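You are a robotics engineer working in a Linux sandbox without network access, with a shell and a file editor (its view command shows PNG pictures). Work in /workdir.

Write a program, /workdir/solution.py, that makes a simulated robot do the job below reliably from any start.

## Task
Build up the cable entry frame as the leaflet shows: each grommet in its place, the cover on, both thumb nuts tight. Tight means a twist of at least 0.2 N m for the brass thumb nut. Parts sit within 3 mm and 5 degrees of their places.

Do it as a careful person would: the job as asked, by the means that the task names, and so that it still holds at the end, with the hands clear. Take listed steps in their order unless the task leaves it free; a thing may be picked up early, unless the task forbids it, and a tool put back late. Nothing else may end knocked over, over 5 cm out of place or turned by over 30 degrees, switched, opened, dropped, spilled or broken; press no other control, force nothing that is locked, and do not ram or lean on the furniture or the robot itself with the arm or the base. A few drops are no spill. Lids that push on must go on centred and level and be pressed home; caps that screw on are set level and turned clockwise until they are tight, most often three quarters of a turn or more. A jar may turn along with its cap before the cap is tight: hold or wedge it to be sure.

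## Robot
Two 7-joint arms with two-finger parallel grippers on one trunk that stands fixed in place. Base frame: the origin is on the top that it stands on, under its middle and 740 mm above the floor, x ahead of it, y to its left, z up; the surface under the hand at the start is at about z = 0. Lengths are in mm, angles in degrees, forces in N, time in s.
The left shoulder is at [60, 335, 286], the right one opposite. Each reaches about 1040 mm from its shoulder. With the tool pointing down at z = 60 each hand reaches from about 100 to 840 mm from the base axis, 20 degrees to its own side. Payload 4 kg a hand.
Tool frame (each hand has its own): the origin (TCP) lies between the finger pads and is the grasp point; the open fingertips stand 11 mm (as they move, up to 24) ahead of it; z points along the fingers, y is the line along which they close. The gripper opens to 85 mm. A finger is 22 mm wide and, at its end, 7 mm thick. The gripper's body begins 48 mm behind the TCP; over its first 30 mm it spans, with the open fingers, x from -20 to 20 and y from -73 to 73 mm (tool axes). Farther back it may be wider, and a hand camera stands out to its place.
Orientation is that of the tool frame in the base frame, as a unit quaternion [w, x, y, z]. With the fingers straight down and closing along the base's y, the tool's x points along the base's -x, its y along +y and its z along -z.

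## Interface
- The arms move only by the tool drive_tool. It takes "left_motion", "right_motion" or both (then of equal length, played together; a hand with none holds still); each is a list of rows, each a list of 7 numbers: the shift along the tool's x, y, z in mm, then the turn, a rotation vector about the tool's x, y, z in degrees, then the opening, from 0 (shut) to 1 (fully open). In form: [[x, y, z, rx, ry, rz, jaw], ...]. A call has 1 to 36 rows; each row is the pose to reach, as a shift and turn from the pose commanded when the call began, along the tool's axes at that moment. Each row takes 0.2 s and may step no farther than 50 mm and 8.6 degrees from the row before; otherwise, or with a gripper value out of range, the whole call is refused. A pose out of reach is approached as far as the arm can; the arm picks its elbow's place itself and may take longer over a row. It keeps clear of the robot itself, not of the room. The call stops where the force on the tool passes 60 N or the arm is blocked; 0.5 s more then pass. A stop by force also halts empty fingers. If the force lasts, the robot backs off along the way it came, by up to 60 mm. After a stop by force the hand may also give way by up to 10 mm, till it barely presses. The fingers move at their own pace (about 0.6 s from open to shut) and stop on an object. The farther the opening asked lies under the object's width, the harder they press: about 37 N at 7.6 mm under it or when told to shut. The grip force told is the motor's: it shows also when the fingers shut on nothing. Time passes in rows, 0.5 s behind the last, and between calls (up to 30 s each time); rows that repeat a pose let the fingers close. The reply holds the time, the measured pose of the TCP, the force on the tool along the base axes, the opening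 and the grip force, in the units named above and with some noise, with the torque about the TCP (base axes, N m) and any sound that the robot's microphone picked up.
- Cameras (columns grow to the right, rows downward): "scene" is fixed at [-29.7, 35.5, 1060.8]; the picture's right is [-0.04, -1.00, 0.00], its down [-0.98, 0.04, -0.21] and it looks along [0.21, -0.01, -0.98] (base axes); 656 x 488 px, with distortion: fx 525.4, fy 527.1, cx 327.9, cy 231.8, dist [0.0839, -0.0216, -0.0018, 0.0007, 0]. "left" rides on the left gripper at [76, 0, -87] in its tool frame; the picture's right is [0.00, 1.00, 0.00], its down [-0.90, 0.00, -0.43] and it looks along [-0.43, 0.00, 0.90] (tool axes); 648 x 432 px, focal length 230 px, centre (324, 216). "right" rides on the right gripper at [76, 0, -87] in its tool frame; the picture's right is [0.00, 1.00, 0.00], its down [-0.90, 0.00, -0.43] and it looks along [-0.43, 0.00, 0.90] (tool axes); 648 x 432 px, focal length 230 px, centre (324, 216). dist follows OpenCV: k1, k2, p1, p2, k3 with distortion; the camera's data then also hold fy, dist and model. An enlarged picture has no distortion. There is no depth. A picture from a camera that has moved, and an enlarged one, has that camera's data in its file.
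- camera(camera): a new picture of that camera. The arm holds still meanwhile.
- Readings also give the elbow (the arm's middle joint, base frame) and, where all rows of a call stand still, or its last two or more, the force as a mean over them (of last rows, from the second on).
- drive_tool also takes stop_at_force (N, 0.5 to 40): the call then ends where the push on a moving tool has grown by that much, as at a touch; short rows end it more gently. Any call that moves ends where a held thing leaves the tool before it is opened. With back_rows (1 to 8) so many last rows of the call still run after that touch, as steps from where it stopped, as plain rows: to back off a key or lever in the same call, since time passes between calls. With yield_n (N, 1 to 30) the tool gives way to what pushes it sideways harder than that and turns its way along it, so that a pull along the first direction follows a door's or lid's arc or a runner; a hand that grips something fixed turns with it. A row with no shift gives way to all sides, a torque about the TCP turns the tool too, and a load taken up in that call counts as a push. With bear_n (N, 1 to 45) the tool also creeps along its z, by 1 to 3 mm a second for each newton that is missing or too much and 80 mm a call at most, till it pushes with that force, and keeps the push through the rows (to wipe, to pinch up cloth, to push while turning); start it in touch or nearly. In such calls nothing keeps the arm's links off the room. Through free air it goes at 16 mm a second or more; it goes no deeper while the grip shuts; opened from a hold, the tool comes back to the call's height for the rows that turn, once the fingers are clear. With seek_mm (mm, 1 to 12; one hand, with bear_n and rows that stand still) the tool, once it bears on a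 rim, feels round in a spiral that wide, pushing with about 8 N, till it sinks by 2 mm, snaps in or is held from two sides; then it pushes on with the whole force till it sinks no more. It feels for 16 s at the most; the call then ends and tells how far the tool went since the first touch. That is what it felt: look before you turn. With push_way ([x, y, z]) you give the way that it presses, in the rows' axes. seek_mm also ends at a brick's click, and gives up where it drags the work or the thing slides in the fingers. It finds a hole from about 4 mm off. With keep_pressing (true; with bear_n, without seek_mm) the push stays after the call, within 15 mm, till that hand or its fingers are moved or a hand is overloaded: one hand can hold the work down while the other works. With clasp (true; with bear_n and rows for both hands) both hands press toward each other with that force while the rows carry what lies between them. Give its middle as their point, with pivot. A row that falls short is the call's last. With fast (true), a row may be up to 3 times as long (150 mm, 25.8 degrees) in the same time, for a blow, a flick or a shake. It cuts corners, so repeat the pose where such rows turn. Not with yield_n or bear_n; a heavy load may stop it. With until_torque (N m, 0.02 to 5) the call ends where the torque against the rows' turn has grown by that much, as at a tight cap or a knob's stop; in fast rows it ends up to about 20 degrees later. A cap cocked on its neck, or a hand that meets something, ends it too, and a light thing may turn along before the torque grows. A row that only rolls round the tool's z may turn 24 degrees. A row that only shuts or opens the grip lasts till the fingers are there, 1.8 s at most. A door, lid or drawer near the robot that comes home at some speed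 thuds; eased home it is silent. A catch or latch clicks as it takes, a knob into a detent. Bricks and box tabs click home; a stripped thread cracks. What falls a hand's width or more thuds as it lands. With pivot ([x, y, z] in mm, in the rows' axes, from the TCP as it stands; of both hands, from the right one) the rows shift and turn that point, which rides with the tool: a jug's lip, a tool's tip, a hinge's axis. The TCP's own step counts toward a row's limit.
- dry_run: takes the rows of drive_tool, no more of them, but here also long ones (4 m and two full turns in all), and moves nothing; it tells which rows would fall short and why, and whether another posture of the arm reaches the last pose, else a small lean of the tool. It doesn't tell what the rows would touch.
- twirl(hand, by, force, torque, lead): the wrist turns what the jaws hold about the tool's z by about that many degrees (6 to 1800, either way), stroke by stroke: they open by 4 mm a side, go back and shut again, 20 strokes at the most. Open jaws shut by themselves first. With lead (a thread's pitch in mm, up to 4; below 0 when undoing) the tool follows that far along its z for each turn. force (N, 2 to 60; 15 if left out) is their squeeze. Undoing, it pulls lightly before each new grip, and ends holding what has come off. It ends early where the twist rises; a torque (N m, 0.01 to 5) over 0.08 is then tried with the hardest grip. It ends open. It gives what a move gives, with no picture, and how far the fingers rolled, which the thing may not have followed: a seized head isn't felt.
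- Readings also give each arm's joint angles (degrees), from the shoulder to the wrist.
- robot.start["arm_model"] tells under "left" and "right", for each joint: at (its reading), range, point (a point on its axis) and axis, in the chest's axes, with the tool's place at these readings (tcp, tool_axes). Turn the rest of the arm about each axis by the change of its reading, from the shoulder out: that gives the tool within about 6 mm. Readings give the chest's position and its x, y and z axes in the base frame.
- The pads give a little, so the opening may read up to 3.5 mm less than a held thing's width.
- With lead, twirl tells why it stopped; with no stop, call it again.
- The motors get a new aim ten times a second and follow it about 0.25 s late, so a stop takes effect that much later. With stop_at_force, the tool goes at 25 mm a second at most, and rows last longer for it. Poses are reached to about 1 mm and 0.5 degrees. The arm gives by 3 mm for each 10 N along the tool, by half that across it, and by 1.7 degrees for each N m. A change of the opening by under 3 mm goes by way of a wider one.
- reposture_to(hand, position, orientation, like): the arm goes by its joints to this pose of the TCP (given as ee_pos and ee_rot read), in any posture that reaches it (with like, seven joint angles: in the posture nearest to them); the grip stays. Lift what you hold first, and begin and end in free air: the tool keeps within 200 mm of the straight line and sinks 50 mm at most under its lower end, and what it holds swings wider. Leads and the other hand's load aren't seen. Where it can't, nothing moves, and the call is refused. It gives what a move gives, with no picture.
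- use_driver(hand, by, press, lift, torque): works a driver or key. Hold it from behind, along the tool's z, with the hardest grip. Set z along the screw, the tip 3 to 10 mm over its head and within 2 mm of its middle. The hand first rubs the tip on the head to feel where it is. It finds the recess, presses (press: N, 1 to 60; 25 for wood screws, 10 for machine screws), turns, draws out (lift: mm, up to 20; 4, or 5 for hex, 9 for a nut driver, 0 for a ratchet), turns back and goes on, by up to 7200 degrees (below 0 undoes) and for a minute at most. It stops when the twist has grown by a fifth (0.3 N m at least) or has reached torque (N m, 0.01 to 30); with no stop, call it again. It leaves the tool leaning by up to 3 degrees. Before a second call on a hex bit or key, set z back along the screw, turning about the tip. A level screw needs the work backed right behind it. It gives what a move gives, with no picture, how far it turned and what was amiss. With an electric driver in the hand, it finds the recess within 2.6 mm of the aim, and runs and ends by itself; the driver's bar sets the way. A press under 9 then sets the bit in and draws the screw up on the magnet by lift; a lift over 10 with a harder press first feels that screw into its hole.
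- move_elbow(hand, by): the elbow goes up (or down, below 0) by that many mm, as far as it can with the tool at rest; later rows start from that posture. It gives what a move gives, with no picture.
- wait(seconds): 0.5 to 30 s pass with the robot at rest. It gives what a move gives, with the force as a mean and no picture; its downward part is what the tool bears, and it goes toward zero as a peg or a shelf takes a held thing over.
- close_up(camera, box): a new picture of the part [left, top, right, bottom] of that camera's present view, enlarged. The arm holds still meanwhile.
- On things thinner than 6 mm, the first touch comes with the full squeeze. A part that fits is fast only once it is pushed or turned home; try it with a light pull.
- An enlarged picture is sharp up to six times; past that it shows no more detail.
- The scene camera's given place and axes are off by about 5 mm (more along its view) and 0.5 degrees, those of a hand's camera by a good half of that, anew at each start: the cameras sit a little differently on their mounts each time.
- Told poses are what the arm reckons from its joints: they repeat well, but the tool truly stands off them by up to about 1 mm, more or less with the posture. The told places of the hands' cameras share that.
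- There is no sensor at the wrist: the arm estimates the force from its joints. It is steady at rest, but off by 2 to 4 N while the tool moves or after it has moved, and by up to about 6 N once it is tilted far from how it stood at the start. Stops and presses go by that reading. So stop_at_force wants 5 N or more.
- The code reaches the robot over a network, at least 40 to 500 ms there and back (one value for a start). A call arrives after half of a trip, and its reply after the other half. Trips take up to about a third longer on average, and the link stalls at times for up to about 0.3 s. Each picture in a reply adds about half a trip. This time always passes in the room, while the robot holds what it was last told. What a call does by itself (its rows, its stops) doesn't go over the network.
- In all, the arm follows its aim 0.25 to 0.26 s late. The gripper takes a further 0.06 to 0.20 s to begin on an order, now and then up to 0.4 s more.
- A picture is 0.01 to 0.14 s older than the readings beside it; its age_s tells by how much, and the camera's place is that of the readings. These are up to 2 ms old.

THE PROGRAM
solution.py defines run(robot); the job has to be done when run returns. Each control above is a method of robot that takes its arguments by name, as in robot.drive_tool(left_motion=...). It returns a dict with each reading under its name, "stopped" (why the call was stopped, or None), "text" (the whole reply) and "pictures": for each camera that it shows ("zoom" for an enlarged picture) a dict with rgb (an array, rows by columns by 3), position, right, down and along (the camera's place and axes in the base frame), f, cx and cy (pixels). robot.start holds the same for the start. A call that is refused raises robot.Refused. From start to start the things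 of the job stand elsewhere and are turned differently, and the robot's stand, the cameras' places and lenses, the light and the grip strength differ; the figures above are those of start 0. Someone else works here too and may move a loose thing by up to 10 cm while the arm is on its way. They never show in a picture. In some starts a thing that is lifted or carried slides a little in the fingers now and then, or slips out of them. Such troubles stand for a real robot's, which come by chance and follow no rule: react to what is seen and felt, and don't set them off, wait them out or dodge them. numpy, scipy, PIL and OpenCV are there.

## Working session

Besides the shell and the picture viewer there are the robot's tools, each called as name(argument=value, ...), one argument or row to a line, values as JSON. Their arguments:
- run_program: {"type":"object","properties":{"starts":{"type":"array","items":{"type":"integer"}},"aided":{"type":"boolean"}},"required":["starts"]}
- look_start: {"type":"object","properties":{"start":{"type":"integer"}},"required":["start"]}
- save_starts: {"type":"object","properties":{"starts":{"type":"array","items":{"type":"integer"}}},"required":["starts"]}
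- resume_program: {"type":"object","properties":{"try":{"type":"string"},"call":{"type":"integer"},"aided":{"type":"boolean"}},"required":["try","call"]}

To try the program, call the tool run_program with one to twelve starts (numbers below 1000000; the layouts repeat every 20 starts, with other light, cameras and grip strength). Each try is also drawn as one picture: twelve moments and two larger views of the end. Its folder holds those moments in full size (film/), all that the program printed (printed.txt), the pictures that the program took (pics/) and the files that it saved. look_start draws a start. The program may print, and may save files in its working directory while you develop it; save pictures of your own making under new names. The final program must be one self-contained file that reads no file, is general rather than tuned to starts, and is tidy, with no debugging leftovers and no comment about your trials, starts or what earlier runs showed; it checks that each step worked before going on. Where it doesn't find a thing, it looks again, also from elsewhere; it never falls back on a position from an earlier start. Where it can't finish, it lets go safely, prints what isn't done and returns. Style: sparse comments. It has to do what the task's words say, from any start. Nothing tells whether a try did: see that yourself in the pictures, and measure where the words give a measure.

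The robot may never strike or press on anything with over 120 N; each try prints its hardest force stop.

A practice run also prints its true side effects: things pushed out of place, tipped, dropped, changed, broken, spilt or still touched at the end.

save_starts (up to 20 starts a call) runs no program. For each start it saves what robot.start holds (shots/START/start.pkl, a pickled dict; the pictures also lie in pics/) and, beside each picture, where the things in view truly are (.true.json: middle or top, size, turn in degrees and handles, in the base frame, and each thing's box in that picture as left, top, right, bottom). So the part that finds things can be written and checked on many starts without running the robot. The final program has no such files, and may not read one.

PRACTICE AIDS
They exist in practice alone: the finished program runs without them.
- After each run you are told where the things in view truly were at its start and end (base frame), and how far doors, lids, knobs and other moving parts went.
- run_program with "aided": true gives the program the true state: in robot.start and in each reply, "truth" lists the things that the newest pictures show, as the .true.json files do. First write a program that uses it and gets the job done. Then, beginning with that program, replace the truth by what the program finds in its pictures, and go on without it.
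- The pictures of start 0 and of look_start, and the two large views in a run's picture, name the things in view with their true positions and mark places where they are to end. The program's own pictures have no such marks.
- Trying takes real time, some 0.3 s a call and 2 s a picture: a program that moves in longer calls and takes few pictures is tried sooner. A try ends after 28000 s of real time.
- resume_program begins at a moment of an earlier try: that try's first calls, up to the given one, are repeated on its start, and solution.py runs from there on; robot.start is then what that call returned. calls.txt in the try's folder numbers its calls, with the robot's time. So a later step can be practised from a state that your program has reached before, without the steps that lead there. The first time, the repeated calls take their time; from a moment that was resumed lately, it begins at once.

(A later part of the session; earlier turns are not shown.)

resume_program(
  try="013_start39",
  call=407,
)

```text
start 39: the program ran to its end; ended at 668 s after 49 calls; force stops 0; side effects: none; picture: runs/014_start39/film.png
truly, at the start (base frame, mm): grey grommet middle [166.0, -358.0, 12.0], turned -95.0 degrees; blue grommet middle [428.0, 233.0, 12.0], turned 25.0 degrees; black grommet middle [259.0, 219.0, 16.0], turned -15.0 degrees; grey grommet middle [442.0, 177.0, 12.0], turned -155.0 degrees; red grommet middle [233.0, 16.0, 12.0], turned -55.0 degrees; green grommet middle [85.0, 200.0, 12.0], turned 179.0 degrees; red grommet middle [207.0, -133.0, 12.0], turned -153.0 degrees; grey grommet middle [406.0, 97.0, 12.0], turned -37.0 degrees; blue grommet middle [411.0, -224.0, 12.0], turned 16.0 degrees; black grommet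 middle [294.0, -435.0, 12.0], turned -135.0 degrees; frame cover middle [413.0, -72.0, 7.0], turned 79.0 degrees; brass thumb nut middle [141.0, -248.0, 8.0], turned 1.0 degrees; brass thumb nut middle [288.0, -406.0, 8.0], turned -91.0 degrees; leaflet middle [568.0, -134.0, 133.0], turned -94.0 degrees; white parts tray middle [310.0, -294.0, 6.0], turned -90.0 degrees
truly, at the end (base frame, mm): grey grommet middle [310.0, -60.0, 67.0], turned -90.0 degrees; blue grommet middle [310.0, -86.0, 67.0], turned -90.0 degrees; black grommet middle [310.0, -60.0, 44.0], turned -90.0 degrees; grey grommet middle [310.0, -8.0, 44.0], turned -90.0 degrees; red grommet middle [310.0, -34.0, 67.0], turned -90.0 degrees; green grommet middle [310.0, -8.0, 67.0], turned 90.0 degrees; red grommet middle [310.0, -112.0, 44.0], turned -90.0 degrees; grey grommet middle [310.0, -86.0, 44.0], turned -90.0 degrees; blue grommet middle [310.0, -34.0, 44.0], turned 90.0 degrees; black grommet middle [310.0, -112.0, 67.0], turned -90.0 degrees; frame cover middle [310.0, -60.0, 85.0], turned 90.0 degrees; brass thumb nut middle [287.0, -406.0, 8.0], turned -91.0 degrees; white parts tray middle [310.0, 175.0, 6.0], turned -90.0 degrees; leaflet middle [568.0, -134.0, 133.0], turned -94.0 degrees; white parts tray middle [310.0, -294.0, 6.0], turned -90.0 degrees
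 573.6 begin  [309.9  15.  126.2] F [ 1.9  3.5 -9.4] T [-0.13  0.11 -0.1 ] o 26.0 18.3 q7 90.3  
 586.9 stroke -0.18 -0.11 True 126 [310.1  15.2 118.9] F [-3.  -1.4 -0.7] T [ 0.13  0.07 -0.06] o 25.2 21.0 q7 74.8  
 597.3 stroke -0.08 -0.02 True 127 [310.3  15.1 118.5] F [-3.6  0.   0. ] T [-0.14  0.   -0.07] o 25.2 20.8 q7 71.2  
 607.7 stroke -0.09 -0.06 True 127 [310.2  15.2 118.3] F [-3.9  0.4 -2. ] T [-0.14  0.19 -0.06] o 25.2 20.9 q7 71.3  
 618.5 stroke -0.12 -0.21 True 126 [309.9  15.2 118. ] F [-3.7 -0.7 -2. ] T [-0.22  0.14 -0.07] o 25.2 20.7 q7 75.7  
 628.4 stroke -0.01 -0.06 True 126 [309.7  15.2 118.5] F [-3.8 -3.5 -2. ] T [ 0.02  0.16 -0.09] o 25.2 20.3 q7 76.1  
 639.1 stroke 0.05 -0.06 True 126 [310.1  15.1 118.2] F [-6.2 -1.4 -1.4] T [ 0.16 -0.19 -0.17] o 25.2 20.2 q7 72.6  
 651.8 stroke -0.04 -0.07 True 127 [310.   15.2 117.9] F [-6.9 -0.1 -0.8] T [-0.05 -0.06  0.01] o 25.2 20.8 q7 78.3  
 664.7 stroke -0.07 0.00 False 125 [310.6  15.2 118. ] F [-4.   1.6 -0.5] T [-0.16  0.1  -0.13] o 25.2 20.7 q7 69.0 stopped in row 10 (left hand): the torque grew by the amount asked; th 
 665.9   open  [309.7  15.4 118.1] F [ 0.3  1.6 -0.3] T [-0.14  0.2  -0.08] o 36.4 0.1 q7 68.6
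```

```bash
cd /workdir; cat src/30_fit.py src/35_find.py
```

```text
# ---------------------------------------------------------------- fitting shapes to pictures

class View:
    """A picture from a hand's camera, with the tool's pose and opening at that time."""

    def __init__(self, picture, tool, mount, opening):
        self.rgb = picture["rgb"]
        self.f = picture["f"]
        self.centre = np.array([picture["cx"], picture["cy"]]) - 0.5
        self.tool, self.mount, self.opening = tool, mount, opening
        self.tone = cv2.GaussianBlur(np.log(self.rgb.astype(np.float32) + 25), (0, 0), 0.8)

    @property
    def camera(self):
        return self.tool @ self.mount

    def pixels(self, local):
        return self.centre + self.f * local[..., :2] / np.maximum(local[..., 2:], 1.0)

    def project(self, points):
        return self.pixels(apply(inv(self.camera), points))

    def inside(self, uv, margin=2):
        size = np.array(self.rgb.shape[1::-1])
        return ((uv >= margin) & (uv <= size - 1 - margin)).all(axis=-1)

    def on_level(self, uv, z):
        uv = np.asarray(uv, float)
        ray = np.concatenate([(uv - self.centre) / self.f, np.ones(uv.shape[:-1] + (1,))], axis=-1)
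        ray, eye = ray @ self.camera[:3, :3].T, self.camera[:3, 3]
        return eye + ray * ((z - eye[2]) / np.minimum(ray[..., 2], -1e-6))[..., None]

    def free(self, points, screens=(), skin=-1.0):
        """Which of these points are in the picture and hidden by none of the screens."""
        ok = self.inside(self.project(points))
        for thing in screens:
            back = inv(thing.pose)
            ok[ok] = ~thing.shape.hides(apply(back, self.camera[:3, 3]), apply(back, points[ok]), skin)
        return ok

    def screens(self, things, points, margin=12.0):
        """Those of the things, and the hand, that may hide something near the points."""
        uv = self.project(points)
        edge = margin * self.f / norm(points - self.camera[:3, 3]).min()
        boxes = [(t, self.project(t.corners)) for t in [*things, self.hand()]]
        return [t for t, box in boxes
                if (box.max(axis=0) > uv.min(axis=0) - edge).all() and (box.min(axis=0) < uv.max(axis=0) + edge).all()]

    def hand(self):
        return Thing(hand_shape(round(self.opening * 2) / 2), self.tool)


def sample(image, uv):
    flat = np.asarray(uv, np.float32).reshape(-1, 2)
    rows = np.concatenate([flat, np.zeros((-len(flat) % 512, 2), np.float32)]).reshape(-1, 512, 2)
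    got = cv2.remap(image, rows, None, cv2.INTER_LINEAR, borderMode=cv2.BORDER_REPLICATE)
    return got.reshape((-1,) + image.shape[2:])[:len(flat)].reshape(np.shape(uv)[:-1] + image.shape[2:])


def outline(view, shape, local, screens):
    """The edge points of a shape, posed in the camera's frame, that the picture shows."""
    i = shape.seen_from(inv(local)[:3, 3])
    i = i[view.free(apply(view.camera @ local, shape.points[i]), screens)]
    p = apply(local, shape.points[i])
    uv = view.pixels(p)
    along = view.pixels(p + 0.1 * shape.tangents[i] @ local[:3, :3].T) - uv
    size = norm(along) / 0.1 * p[:, 2] / view.f
    keep = size > 0.2
    along = unit(along[keep])
    return i[keep], uv[keep], along[:, ::-1] * [-1, 1], np.minimum(size[keep], 1), view.f / p[keep, 2]


def nearest_edges(view, uv, normals, reach):
    """Offset (px) and strength of the picture's edge that best continues each model edge."""
    steps = np.arange(-np.ceil(reach) - 2, np.ceil(reach) + 3)
    line = uv[:, None] + steps[:, None] * normals[:, None]
    along = (normals[:, ::-1] * [1, -1])[:, None]
    tone = np.mean([sample(view.tone, line + k * along) for k in (-3, -1.5, 0, 1.5, 3)], axis=0)
    slope = norm(tone[:, 2:] - tone[:, :-2]) / 2
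    left, mid, right = slope[:, :-2], slope[:, 1:-1], slope[:, 2:]
    merit = np.sqrt(mid) * (mid >= left) * (mid >= right) * np.exp(-1.5 * (steps[2:-2] / reach) ** 2)
    best = np.arange(len(uv)), merit.argmax(axis=1)
    bend = np.minimum(left[best] - 2 * mid[best] + right[best], -1e-9)
    offset = steps[2:-2][best[1]] + np.clip((left[best] - right[best]) / (2 * bend), -0.5, 0.5)
    return offset, mid[best] * (merit[best] > 0)


def fit(terms, spread, reaches=(3, 2, 1.2, 0.7, 0.5, 0.4)):
    """Finds the numbers x, each about 0 +- spread, that lay model edges on the pictures' edges.

    terms(x) lists (view, shape, its pose in the camera's frame, screens).
    Returns x and the share of the model's edges that the pictures bear out.
    """
    spread = np.asarray(spread, float)
    x, support = np.zeros(len(spread)), 0.0
    for reach in reaches:
        found = []
        for view, shape, local, screens in terms(x):
            i, uv, normals, size, scale = outline(view, shape, local, screens)
            if len(i) == 0:
                found.append((shape.points[i], uv, normals, size, size, size + 1))
                continue
            offset, strength = nearest_edges(view, uv, normals, max(2.0, reach * np.median(scale)))
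            trust = np.clip((strength - 0.012) / 0.03, 0, 1)
            found.append((shape.points[i], uv + offset[:, None] * normals, normals, size, trust, scale))
        size, trust, scale = (np.concatenate([f[k] for f in found]) for k in (3, 4, 5))
        if len(size) < 8:
            return x, 0.0

        def misfit(y):
            return np.concatenate([((view.pixels(apply(local, f[0])) - f[1]) * f[2]).sum(axis=1)
                                   for (view, _, local, _), f in zip(terms(y), found)]) / scale

        error = misfit(x)
        slopes = np.stack([(misfit(x + 0.01 * e) - error) / 0.01 for e in np.eye(len(x))], axis=1)
        width, step = np.maximum(0.35 * reach, 0.6 / scale), np.zeros(len(x))
        for _ in range(5):
            weight = size * trust / (1 + ((error + slopes @ step) / width) ** 2) ** 2 / (3 * width) ** 2
            step = -np.linalg.solve(slopes.T @ (slopes * weight[:, None]) + np.diag(spread ** -2),
                                    slopes.T @ (weight * error) + x / spread ** 2)
        x = x + step
        close = np.abs(error + slopes @ step) < np.maximum(0.3, 1.0 / scale)
        support = (size * np.minimum(1, 3 * trust) * close).sum() / size.sum()
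    return x, support


@lru_cache(4)
def edge_maps(view, slack):
    """For eight directions, how strong an edge lies within slack px of each pixel."""
    dx, dy = (cv2.Sobel(view.tone, cv2.CV_32F, *d, scale=0.125) for d in ((1, 0), (0, 1)))
    xx, yy, xy = (dx * dx).sum(axis=2), (dy * dy).sum(axis=2), (dx * dy).sum(axis=2)
    direction = np.arctan2(2 * xy, xx - yy) / 2
    size = np.sqrt(xx + yy)
    floor = 1.5 * np.median(size)
    strength = np.maximum(size - floor, 0) / (size + floor + 0.02)
    disc = cv2.getStructuringElement(cv2.MORPH_ELLIPSE, (2 * int(slack) + 1,) * 2)
    maps = [cv2.dilate((strength * np.cos(direction - k * np.pi / 8) ** 12).astype(np.float32), disc)
            for k in range(8)]
    return np.stack([cv2.GaussianBlur(m, (0, 0), max(0.5, slack / 2)) for m in maps])


def search(view, shape, poses, shifts, slack, screens=(), keep=3):
    """The best of the poses, each tried at all shifts; slack is in mm."""
    back = inv(view.camera)
    maps = edge_maps(view, round(2 * slack * view.f / max(40, (back @ poses[0])[2, 3])) / 2)
    limit = np.array(view.rgb.shape[1::-1]) - 1
    ranked = []
    for T in poses:
        i, _, normals, size, _ = outline(view, shape, back @ T, screens)
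        if len(i) < 20:
            continue
        few = slice(None, None, len(i) // 200 + 1)
        bins = np.round(np.arctan2(normals[few, 1], normals[few, 0]) * 8 / np.pi).astype(int) % 8
        uv = view.pixels(apply(back @ T, shape.points[i[few]]) + (shifts @ back[:3, :3].T)[:, None])
        uv = np.clip(np.round(uv), 0, limit).astype(int)
        score = maps[bins, uv[..., 1], uv[..., 0]] @ size[few] / size[few].sum()
        ranked.append((score.max(), pose(shifts[score.argmax()]) @ T))
    return [T for _, T in sorted(ranked, key=lambda r: -r[0])[:keep]]


def grid(x, y, z=0.0, step=1.0):
    axes = [np.arange(-int(r / step), int(r / step) + 1) * step for r in (x, y, z)]
    return np.stack(np.meshgrid(*axes), axis=-1).reshape(-1, 3).astype(float)


def refine(views, shape, T, spread, screens=(), reaches=(2, 1.2, 0.7, 0.5, 0.4), axes=np.eye(4)):
    """Fits a shape near pose T; spread is that of its shift and turn along the axes."""
    def moved(x):
        return pose(T[:3, 3] + axes[:3, :3] @ x[:3], axes[:3, :3] @ x[3:]) @ pose(-T[:3, 3]) @ T

    shown = [(v, inv(v.camera), v.screens(screens, apply(T, shape.corners))) for v in views]
    x, support = fit(lambda x: [(v, shape, back @ moved(x), near) for v, back, near in shown], spread, reaches)
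    return support, Thing(shape, moved(x))


def best_of(found):
    return max(found, key=lambda f: f[0], default=(0.0, None))


def find_mount(views):
    """Where the camera truly sits on the hand, from pictures of the finger pads."""
    view, pads = views[0], [pads_shape(v.opening) for v in views]
    found = []
    for depth in range(-9, 10, 3):
        start = view.tool @ pose(depth * view.mount[:3, 2])
        across = grid(9, 9, step=0.75) @ view.camera[:3, :3].T
        for T in search(view, pads[0], [start], across, 0.6):
            rough = inv(T) @ view.camera
            x, support = fit(lambda x: [(v, s, inv(rough @ pose(x[:3], x[3:])), ()) for v, s in zip(views, pads)],
                             (3, 3, 3, 0.3, 0.3, 0.3), (1.5, 1, 0.6, 0.4, 0.3, 0.3))
            found.append((support, rough @ pose(x[:3], x[3:])))
    return best_of(found)



# ---------------------------------------------------------------- finding things on the bench

CORNER, SPAN = np.array([-60.0, -740.0]), (840, 1480)


def from_above(view, image, z, step):
    """A picture laid on the level z, with columns along x and rows along y, and what of it is seen."""
    lens = np.array([[view.f, 0, view.centre[0]], [0, view.f, view.centre[1]], [0, 0, 1]])
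    level = np.array([[step, 0, CORNER[0]], [0, step, CORNER[1]], [0, 0, z], [0, 0, 1]])
    warp = dict(M=lens @ inv(view.camera)[:3] @ level, dsize=tuple(s // step for s in SPAN),
                flags=cv2.INTER_LINEAR | cv2.WARP_INVERSE_MAP)
    seen = cv2.warpPerspective(np.ones(image.shape[:2], np.uint8), **warp)
    return cv2.warpPerspective(image, borderMode=cv2.BORDER_REPLICATE, **warp), cv2.erode(seen, np.ones((5, 5))) > 0


def peaks(score, apart, least):
    """Cells and places of the local maxima in a map of 2 mm cells, highest first."""
    cells = np.argwhere((score == ndimage.maximum_filter(score, apart)) & (score > least))
    return [(tuple(c), CORNER + 2 * c[::-1]) for c in cells[np.argsort(-score[tuple(cells.T)])]]


def edge_field(views, z):
    """The edges on the level z, as the cosine and sine of their doubled direction."""
    total, count = 0, 0
    for view in views:
        tone, seen = from_above(view, view.tone, z, 1)
        dx, dy = (cv2.Sobel(tone, cv2.CV_32F, *d, scale=0.125) for d in ((1, 0), (0, 1)))
        doubled = np.dstack([(dy * dy - dx * dx).sum(axis=2), -2 * (dx * dy).sum(axis=2)])
        size = np.sqrt(norm(doubled))
        floor = 1.5 * np.median(size[seen])
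        total += unit(doubled) * (seen * np.maximum(size - floor, 0) / (size + floor + 0.02))[..., None]
        count += seen
    field = cv2.GaussianBlur((total / np.maximum(count, 1)[..., None]).astype(np.float32), (0, 0), 1.3)
    return cv2.split(field[::2, ::2])


def rectangle(length, width):
    corners = np.array([(-1, -1), (1, -1), (1, 1), (-1, 1)]) * (length / 2, width / 2)
    return [(a, b, 1) for a, b in zip(corners, np.roll(corners, -1, axis=0))]


def match_lines(field, lines, yaws, count):
    """The poses on the bench at which the lines (ends, weight) lie best on edges."""
    size = int(max(norm(np.array(line[:2])).max() for line in lines) / 2) + 2
    best, which = np.zeros_like(field[0]), np.zeros_like(field[0])
    for yaw in yaws:
        kernel = np.zeros((2, 2 * size + 1, 2 * size + 1), np.float32)
        for *ends, weight in lines:
            a, b = ends @ at(yaw=yaw)[:2, :2].T
            cells = np.round(np.linspace(a, b, int(2 * norm(b - a))) / 2).astype(int) + size
            doubled = 2 * np.arctan2(*(b - a)[::-1])
            for part, value in zip(kernel, (np.cos(doubled), np.sin(doubled))):
                np.add.at(part, (cells[:, 1], cells[:, 0]), weight * value)
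        score = sum(cv2.filter2D(f, -1, k, borderType=cv2.BORDER_CONSTANT) for f, k in zip(field, kernel))
        which[score > best] = yaw
        best = np.maximum(best, score)
    return [at(*place, 0, which[cell]) for cell, place in peaks(best, 15, 0)[:count]]


def spots(view):
    """Places where something of a part's size stands out from all that lies round it."""
    rgb, seen = from_above(view, cv2.GaussianBlur(view.rgb, (0, 0), 1.2), 12, 2)
    tone = np.log(cv2.medianBlur(rgb, 5).astype(np.float32) + 25)
    steps = [np.round([13 * np.cos(a), 13 * np.sin(a)]).astype(int) for a in np.arange(16) * np.pi / 8]
    unlike = np.sort([norm(np.roll(tone, s, (0, 1)) - tone) for s in steps], axis=0)[2:5].mean(axis=0)
    score = cv2.GaussianBlur(np.minimum(unlike, 0.3), (0, 0), 3.5) * cv2.erode(seen.astype(np.uint8), np.ones((9, 9)))
    return [np.r_[place, 12] for _, place in peaks(score, 9, 0.19)]


def hue(tone):
    return tone[..., :2] - tone[..., 1:]


def bench_tone(view):
    """The bench is the bluest large area of a wide picture, and the measure for all colours."""
    tone = view.tone[4::8, 4::8].reshape(-1, 3)
    blueness = -hue(tone).max(axis=1)
    alike = blueness > np.percentile(blueness, 85)
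    for _ in range(3):
        alike = norm(hue(tone) - np.median(hue(tone[alike]), axis=0)) < 0.06
    return np.median(tone[alike], axis=0)


def bare_bench(views):
    """A map in 2 mm cells of where the pictures show the bench's own top."""
    votes = 0
    for view in views:
        tone, seen = from_above(view, cv2.GaussianBlur(view.tone, (0, 0), 1.5) - bench_tone(view), 0, 2)
        votes += seen * np.where((norm(hue(tone)) < 0.08) & (tone.mean(axis=2) > -0.6), 1.1, -1)
    labels, _ = ndimage.label(ndimage.binary_opening(ndimage.binary_closing(votes > 0), iterations=2))
    sizes = np.bincount(labels.ravel())
    return (labels > 0) & (sizes[labels] > 0.1 * sizes[1:].max(initial=0))


def cells_of(mask):
    return CORNER + 2 * np.argwhere(mask)[:, ::-1]


def resting(shape, turn):
    """The height of a shape's middle when it lies on a level in this orientation."""
    return -(shape.corners @ turn[2, :3]).min()


def kind_of(view, part):
    """A part's kind by its shape and the colour of its top, or None if they do not agree."""
    top = part.place + grid(7, 7, step=1.5) + [0, 0, resting(part.shape, part.pose)]
    tone = np.median(sample(view.tone, view.project(top)), axis=0) - bench_tone(view)
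    tint, light = hue(tone) - NEUTRAL, tone.mean()
    if part.shape is COVER:
        return "cover" if light > 0.15 and view.free(top).all() else None
    for kind, full in TINTS.items():
        share = tint @ full / np.dot(full, full)
        if (kind == "nut") == (part.shape is NUT) and norm(tint - share * np.array(full)) < 0.07 + 0.14 * share:
            if share > 0.3 or (kind == "nut" and share > 0.02 and light > 0.15):
                return kind
    if part.shape is GROMMET and norm(tint) < 0.06:
        return "grey" if light > -0.22 else "black"
    return None


def floor_under(spot, things):
    """The height of the flat thing that lies under a spot, or of the bench."""
    levels = np.c_[np.tile(spot[:2], (16, 1)), np.arange(16) + 0.5]
    inside = [t.shape.distance(apply(inv(t.pose), levels)) < 0 for t in things]
    return int(np.argmin(np.any(inside, axis=0)))


def recognise(view, shape, spot, floor, screens, leans=(0,)):
    """The (support, thing) of this shape that best explains what lies near a spot of the picture."""
    uv, found = view.project(spot), []
    near = view.screens(screens, spot[None], 30 + norm(shape.high))
    grain = max(0.7, 1.6 * norm(spot - view.camera[:3, 3]) / view.f)
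    tilts = [at(yaw=way) @ pose(turn=(lean, 0, 0)) @ at(yaw=-way)
             for lean in leans for way in range(0, 360 if lean else 1, 45)]
    for k, (turn, period) in enumerate(RESTS[shape]):
        turns = [tilt @ at(yaw=yaw) @ turn for tilt in tilts
                 for yaw in np.arange(0, period or 1, min(15, 300 / norm(shape.high)))]
        poses = [pose(view.on_level(uv, floor + resting(shape, T))) @ T for T in turns]
        for T in search(view, shape, poses, grid(15, 15, step=1.25 * grain), grain, near, len(leans) + (k == 0)):
            support, thing = refine([view], shape, T, (3, 3, 2, 4, 4, 8), near)
            found.append((support - 0.1 * (k > 0), thing))
    return best_of(found)


def in_hand(view, part):
    """The (support, thing) of a held part, which may have slid and turned between the pads."""
    turns = [pose(part.place, a * view.tool[:3, 1]) @ pose(-part.place) @ part.pose for a in range(-30, 31, 5)]
    starts = search(view, part.shape, turns, grid(12, 0, 12, 0.8) @ view.tool[:3, :3].T, 0.7, [view.hand()])
    return best_of(refine([view], part.shape, T, (2, 1, 2, 1.5, 3, 1.5), axes=view.tool) for T in [part.pose, *starts])


def find_large(views, shape, guesses, spread, screens=()):
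    """The guessed poses, fitted to the pictures, as (support, thing) pairs."""
    for T in guesses:
        shown = np.array([v.inside(v.project(apply(T, shape.skin))) for v in views])
        if shown.any(axis=0).mean() > 0.4:
            showing = [v for v, points in zip(views, shown) if points.mean() > 0.15]
            yield refine(showing, shape, T, spread, screens, (5, 3, 2, 1.2, 0.8))


def distinct(found, least, apart):
    """The things with enough support, best first, without those that were found twice."""
    things = []
    for support, thing in sorted(found, key=lambda f: -f[0]):
        if support > least and all(norm(thing.place - other.place) > apart for other in things):
            things.append(thing)
    return things


def find_frame(views, field):
    guesses = match_lines(field, rectangle(228, 68), range(-180, 0, 3), 4)
    return distinct(find_large(views, FRAME, guesses, (3, 3, 1, 0.3, 0.3, 3)), 0.55, 0)[:1]


def find_leaflet(views, far):
    lines = [(np.array([a, -96.5]), np.array([b, -96.5]), weight)
             for a, b, weight in ((-210, 210, 1), (-270, -214, -2), (214, 270, -2))]
    guesses = [T @ at(x) for T in match_lines(edge_field(views, 3), lines, range(-150, -30), 4) for x in (-7, 0, 7)]
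    found = find_large(views, LEAFLET, [T for T in guesses if T[0, 3] < far - 40], (6, 6, 1, 0.3, 0.3, 2))
    return distinct(found, 0.45, 0)[:1]


def find_trays(views, field, screens):
    guesses = match_lines(field, rectangle(168, 138), range(0, 180, 3), 3)
    return distinct(find_large(views, TRAY, guesses, (3, 3, 0.5, 0.3, 0.3, 3), screens), 0.45, 120)[:2]


def find_covers(views, field, things):
    guesses = [at(z=floor_under(T[:3, 3], things) + resting(COVER, turn)) @ T @ turn
               for T in match_lines(field, rectangle(170, 20), range(0, 180, 3), 7) for turn, _ in RESTS[COVER]]
    screens = [t for t in things if t.shape is not TRAY]
    found = [(support - 0.1 * (tilt_of(cover.pose) > 45), cover)
             for support, cover in find_large(views, COVER, guesses, (3, 3, 2, 2, 2, 3), screens)
             if all(t.gap(cover) > -2.5 for t in screens) and any(kind_of(view, cover) for view in views)]
    return [Thing(COVER, t.pose, "cover") for t in distinct(found, 0.65, 0)[:1]]


def find_parts(views, bench, things):
    """The grommets and nuts that lie on the bench, the surest first."""
    rim = cv2.convexHull(cells_of(bench).astype(np.float32))
    screens = [t for t in things if t.shape is not TRAY]
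    found = []
    for view in views:
        for spot in spots(view):
            if cv2.pointPolygonTest(rim, tuple(spot[:2]), True) < 0 or not view.free(spot[None], screens)[0]:
                continue
            for shape in (GROMMET, NUT):
                support, part = recognise(view, shape, spot, floor_under(spot, things), screens)
                if part and all(t.shape.distance(apply(inv(t.pose), [part.place]))[0] > 4 for t in things):
                    part.kind, part.support = kind_of(view, part), support
                    found += [(support, part)] if part.kind else []
    return distinct(found, 0.42, 18)


def read_drawing(view, leaflet):
    """The colours in the drawing of the finished frame, by rows from the bottom and from the mark on."""
    def tones(points):
        return sample(view.tone, view.project(apply(leaflet.pose @ SHEET, points)))

    around = tones(DRAWN_CELLS.mean(axis=0) + grid(75, 50, step=2))
    paper = np.median(around[around.sum(axis=1) > np.percentile(around.sum(axis=1), 65)], axis=0)
    cells = tones(np.r_[DRAWN_CELLS, [DRAWN_MARK]][:, None] + grid(14, 14, step=1)[:, None, None] + grid(6, 6, step=2))
    unlike = np.stack([np.minimum(norm(cells - paper - ink), 0.5).mean(axis=2) for ink in INKS.values()], axis=2)
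    choice = np.c_[unlike[:, :-1, :-1].argmin(axis=2), np.full(len(unlike), len(INKS) - 1)]
    left = np.take_along_axis(unlike, choice[..., None], axis=2)[..., 0]
    best = left.sum(axis=1).argmin()
    names = [list(INKS)[k] for k in choice[best, :-1]]
    return [names[:5], names[5:]] if left[best].max() < 0.33 else None


def shows_mark(view, frame):
    mark, plain = (np.median(sample(view.tone, view.project(apply(frame.pose, grid(3, 0, 3) + (x, -10, 44.5)))), axis=0)
                   for x in (-STUD_X, STUD_X))
    return hue(mark - plain).sum() > 0.3
```

```bash
cd /workdir; cat src/50_plan.py
```

```text
# ---------------------------------------------------------------- planning grasps and ways

HOVER = 45.0
MARGINS = {LEAFLET: 8.0, WALL: 8.0, ARM_BASE: 12.0, TRUNK: 12.0}


@dataclass(eq=False)
class Grasp:
    arm: Arm
    tool: np.ndarray
    width: float
    jaw: float
    direct: bool


def closing_lines(part):
    """The (direction, width, way down, fit to go into the frame) of the ways to close on a part."""
    axes = part.pose[:3, :3].T
    if part.shape is NUT and abs(axes[2, 2]) > 0.7:
        return [(unit(np.cross(axes[2], at(yaw=yaw)[:3, 0])), 25.0, -axes[2] * np.sign(axes[2, 2]), axes[2, 2] > 0)
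                for yaw in range(0, 360, 15)]
    if part.shape is NUT:
        across = unit(np.cross(axes[2], UP))
        return [(s * across, 25.0, -unit(np.cross(across, axes[2])), False) for s in (-1, 1)]
    top = np.abs(axes[:, 2]).argmax()
    return [(s * axes[k], 2 * part.shape.high[k], -axes[top] * np.sign(axes[top, 2]), (k, top) == (1, 2))
            for k in range(3) if k != top and part.shape.high[k] < 20 for s in (-1, 1)]


def grips(part):
    """The (cost, tool pose, width, opening on the way in, direct) of all grips on a part."""
    middle = apply(part.pose, (0, 0, 2.5 * (part.shape is NUT)))
    for y, width, down, fits in closing_lines(part):
        for pitch in (0, 15, -15, 30, -30, 45, -45, 60, -60):
            z = Rotation.from_rotvec(pitch * y, degrees=True).apply(down)
            for (depth, shallow), (play, tight), aside in itertools.product(
                    ((5, 0), (2.5, 0.6), (0, 2), (-2, 4)), ((14, 0), (9, 1), (5, 3)),
                    (0, -20, 20, -40, 40) if part.shape is COVER else (0,)):
                T = np.eye(4)
                T[:3] = np.c_[np.cross(y, z), y, z, middle + aside * part.pose[:3, 0] - (tip_depth(width) - depth) * z]
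                cost = shallow + tight + abs(pitch) / 10 + abs(aside) / 10
                yield cost, T, width, width + play, fits and not pitch and not aside


def upward_lines(part, tool):
    """The directions of a part that should point up when it is next set down."""
    z = np.array([0.0, 0.0, 1.0])
    if part.shape is NUT:
        across = unit(np.cross(z, part.pose[:3, :3].T @ tool[:3, 1]))
        return [across, -across] if part.pose[2, 2] < -0.7 else [z]
    if part.shape is COVER and tilt_of(part.pose) > 45:
        return [unit(part.pose[2, :3] + s * 1.1 * z) for s in (-1, 1)]
    return [z, -z]


def raised(part, line):
    """The part's orientation after the least turn that makes this direction of it point up."""
    now = part.pose[:3, :3] @ line
    angle = np.degrees(np.arccos(np.clip(now[2], -1, 1)))
    return pose(turn=angle * unit(np.cross(now, UP))) @ pose(-part.place) @ part.pose


class Scene:
    """What is known to stand on the bench, and the grasps and ways that it leaves free."""

    def __init__(self, arms):
        self.arms = arms
        self.body = [Thing(TRUNK, pose())] + [Thing(ARM_BASE, at(*arm.shoulder[:2])) for arm in arms]
        self.frame = self.leaflet = self.bench = None
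        self.furniture, self.loose, self.fitted, self.failed = [], [], [], []

    def on_frame(self, seat):
        return seat.to(self.frame.pose @ seat.pose)

    def things(self, but=None):
        built = [self.frame, *map(self.on_frame, self.fitted)] if self.frame else []
        return [t for t in (*self.body, *self.furniture, *built, *self.loose) if t is not but]

    def room(self, tool, opening, things, load=None, most=10.0):
        """How far the hand, and a load posed in its frame, keep from the things."""
        movers = [Thing(hand_shape(round(opening)), tool), Thing(LENS, tool)]
        if min(m.corners[:, 2].min() for m in movers) < 1.5:
            return -1.0
        for mover in movers + ([load.to(tool @ load.pose)] if load else []):
            for thing in things:
                margin = MARGINS.get(thing.shape, 0.0)
                most = min(most, thing.gap(mover, most + margin) - margin)
                if most < 0:
                    return most
        return most

    def strain(self, arm, tool):
        """A cost for how near a pose takes an arm to its limits, or to where it has failed."""
        span = norm(tool[:3, 3] - 310 * tool[:3, 2] - arm.shoulder)
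        wind = abs(arm.wind(tool))
        if not 245 < span < 730 or wind > 155 or tool[2, 2] > -0.45:
            return np.inf
        again = sum(a is arm and norm((T - tool)[:3, 3]) < 12 and norm(turn_of(inv(T) @ tool)) < 12
                    for a, T in self.failed)
        return max(0, 290 - span, span - 620) / 15 + max(0, wind - 100) / 15 + 15 * again

    def seatings(self, arm, load, seat, opening):
        """The tool poses that put a load into its seat, the easiest first."""
        target = self.on_frame(seat).pose
        flip = pose(turn=(0, 180, 0)) if load.pose[2, 2] > 0 and load.shape is not NUT else pose()
        tools = [target @ at(yaw=yaw) @ flip @ inv(load.pose) for yaw in range(0, 360, 10 if load.shape is NUT else 180)]
        tools = [T for T in tools if np.isfinite(self.strain(arm, T))]
        tools.sort(key=lambda T: abs(arm.wind(T) - (NUT_START if load.shape is NUT else 0)))
        near = [t for t in self.things() if t not in self.loose]
        return [T for T in tools[:2] if tilt_of(T) < 12 and self.room(T, opening - 2, near, most=1) > 0.3]

    def grasp(self, part, seat, active, direct, near=None):
        """The best (cost, grasp) on a part; one that is not direct needs a place to set it down."""
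        things = [t for t in self.things(but=part) if t.gap(part, 330) < 330]
        options = []
        for cost, tool, width, jaw, fits in grips(part):
            if fits or not direct:
                for arm in self.arms:
                    change = norm(turn_of(inv(arm.aim) @ tool)) if arm is active else 200
                    extra = min(change, 20) / 3 + change / 100 if near else change / 100
                    turning = 0 if direct or self.rights(part, tool) else 25
                    options.append((cost + extra + turning + self.strain(arm, tool), Grasp(arm, tool, width, jaw, direct)))
        best, rooms = (np.inf, None), {}
        for cost, g in sorted(options, key=lambda o: o[0]):
            if cost >= best[0]:
                break
            if id(g.tool) not in rooms:
                rooms[id(g.tool)] = min(self.room(g.tool, opening, things) for opening in (g.jaw, g.width))
            cost += max(0, 7 - rooms[id(g.tool)]) ** 2 / 5
            if rooms[id(g.tool)] > 1 and cost < best[0]:
                if not direct or self.seatings(g.arm, part.to(inv(g.tool) @ part.pose), seat, g.width):
                    best = cost, g
        return best

    @staticmethod
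    def rights(part, tool):
        """The orientations to which this grip can turn the part on its way to standing upright."""
        turns = [raised(part, line) for line in upward_lines(part, tool)]
        return [T for T in turns if (T @ inv(part.pose) @ tool)[2, 2] < -0.6]

    def set_downs(self, arm, load, seat):
        """Tool poses that put a load on a free part of the bench from where it can be taken again."""
        part = load.to(arm.tool @ load.pose)
        turns = self.rights(part, arm.tool) or [pose(-part.place) @ part.pose]
        free = 2 * ndimage.distance_transform_edt(self.bench).astype(np.float32)
        cells = np.argwhere(free[::12, ::12] > 28) * 12
        places = CORNER + 2 * cells[:, ::-1]
        costs = (norm(places - part.place[:2]) + norm(places - self.frame.place[:2])) / 8
        costs += np.maximum(0, 190 - places[:, 0]) / 2 - np.minimum(free[tuple(cells.T)], 55)
        things, awkward = self.things(), []
        for place in places[np.argsort(costs)[:120]]:
            options = [at(*place, resting(part.shape, turn), yaw) @ turn for turn in turns for yaw in range(0, 360, 20)]
            options = [T for T in options if self.strain(arm, T @ inv(load.pose)) < 3
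                       and sample(free, (part.to(T).corners[:, :2] - CORNER) / 2).min() > 12]
            options.sort(key=lambda T: self.strain(arm, T @ inv(load.pose)) + norm(turn_of(inv(part.pose) @ T)) / 100)
            for T in options[:5]:
                tool, upright = T @ inv(load.pose), tilt_of(T) < 20 and (T[2, 2] > 0 or part.shape is not NUT)
                if min(t.gap(part.to(T)) for t in things) > 20 and self.room(tool, arm.opening + 9, things) >= 10:
                    if not upright or len(awkward) > 150 or self.grasp(part.to(T), seat, arm, True)[0] < 6:
                        yield tool
                        break
                    awkward.append(tool)
        yield from awkward

    def ways(self, arm, goal, opening, load):
        """Lists of poses that lead up, across and down to a goal, the best first."""
        here, things, rated = arm.aim, self.things(), []
        low = max(here[2, 3], goal[2, 3])
        middle = (here[:3, 3] + goal[:3, 3]) / 2
        for height, detour in itertools.product([low] + [z for z in (100, 150, 200, 260, 330) if z > low + 10],
                                                (None, 330, 260, 400)):
            ends = [at(z=height - T[2, 3]) @ T for T in (here, goal)]
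            if detour:
                winds = [arm.wind(T) for T in ends]
                via = np.r_[detour, middle[1], height]
                ends.insert(1, hand_pose(via, arm.easy_yaw(via) + np.mean(winds)))
            length = 2 * height + sum(norm((a - b)[:3, 3]) for a, b in zip(ends, ends[1:])) + 60 * bool(detour)
            rated.append((length, ends))
        queue = [(length, k, False, ends) for k, (length, ends) in enumerate(rated)]
        heapq.heapify(queue)
        while queue:
            cost, k, checked, ends = heapq.heappop(queue)
            if checked:
                yield ends + [goal]
                continue
            room = 20.0
            for T in arm.path(ends, 20, start=ends[0]):
                room = self.room(T, opening, things, load, room) if room > 0.5 else room
            if room > 0.5:
                heapq.heappush(queue, (cost + (20 - room) ** 2 * 2, k, True, ends))
```

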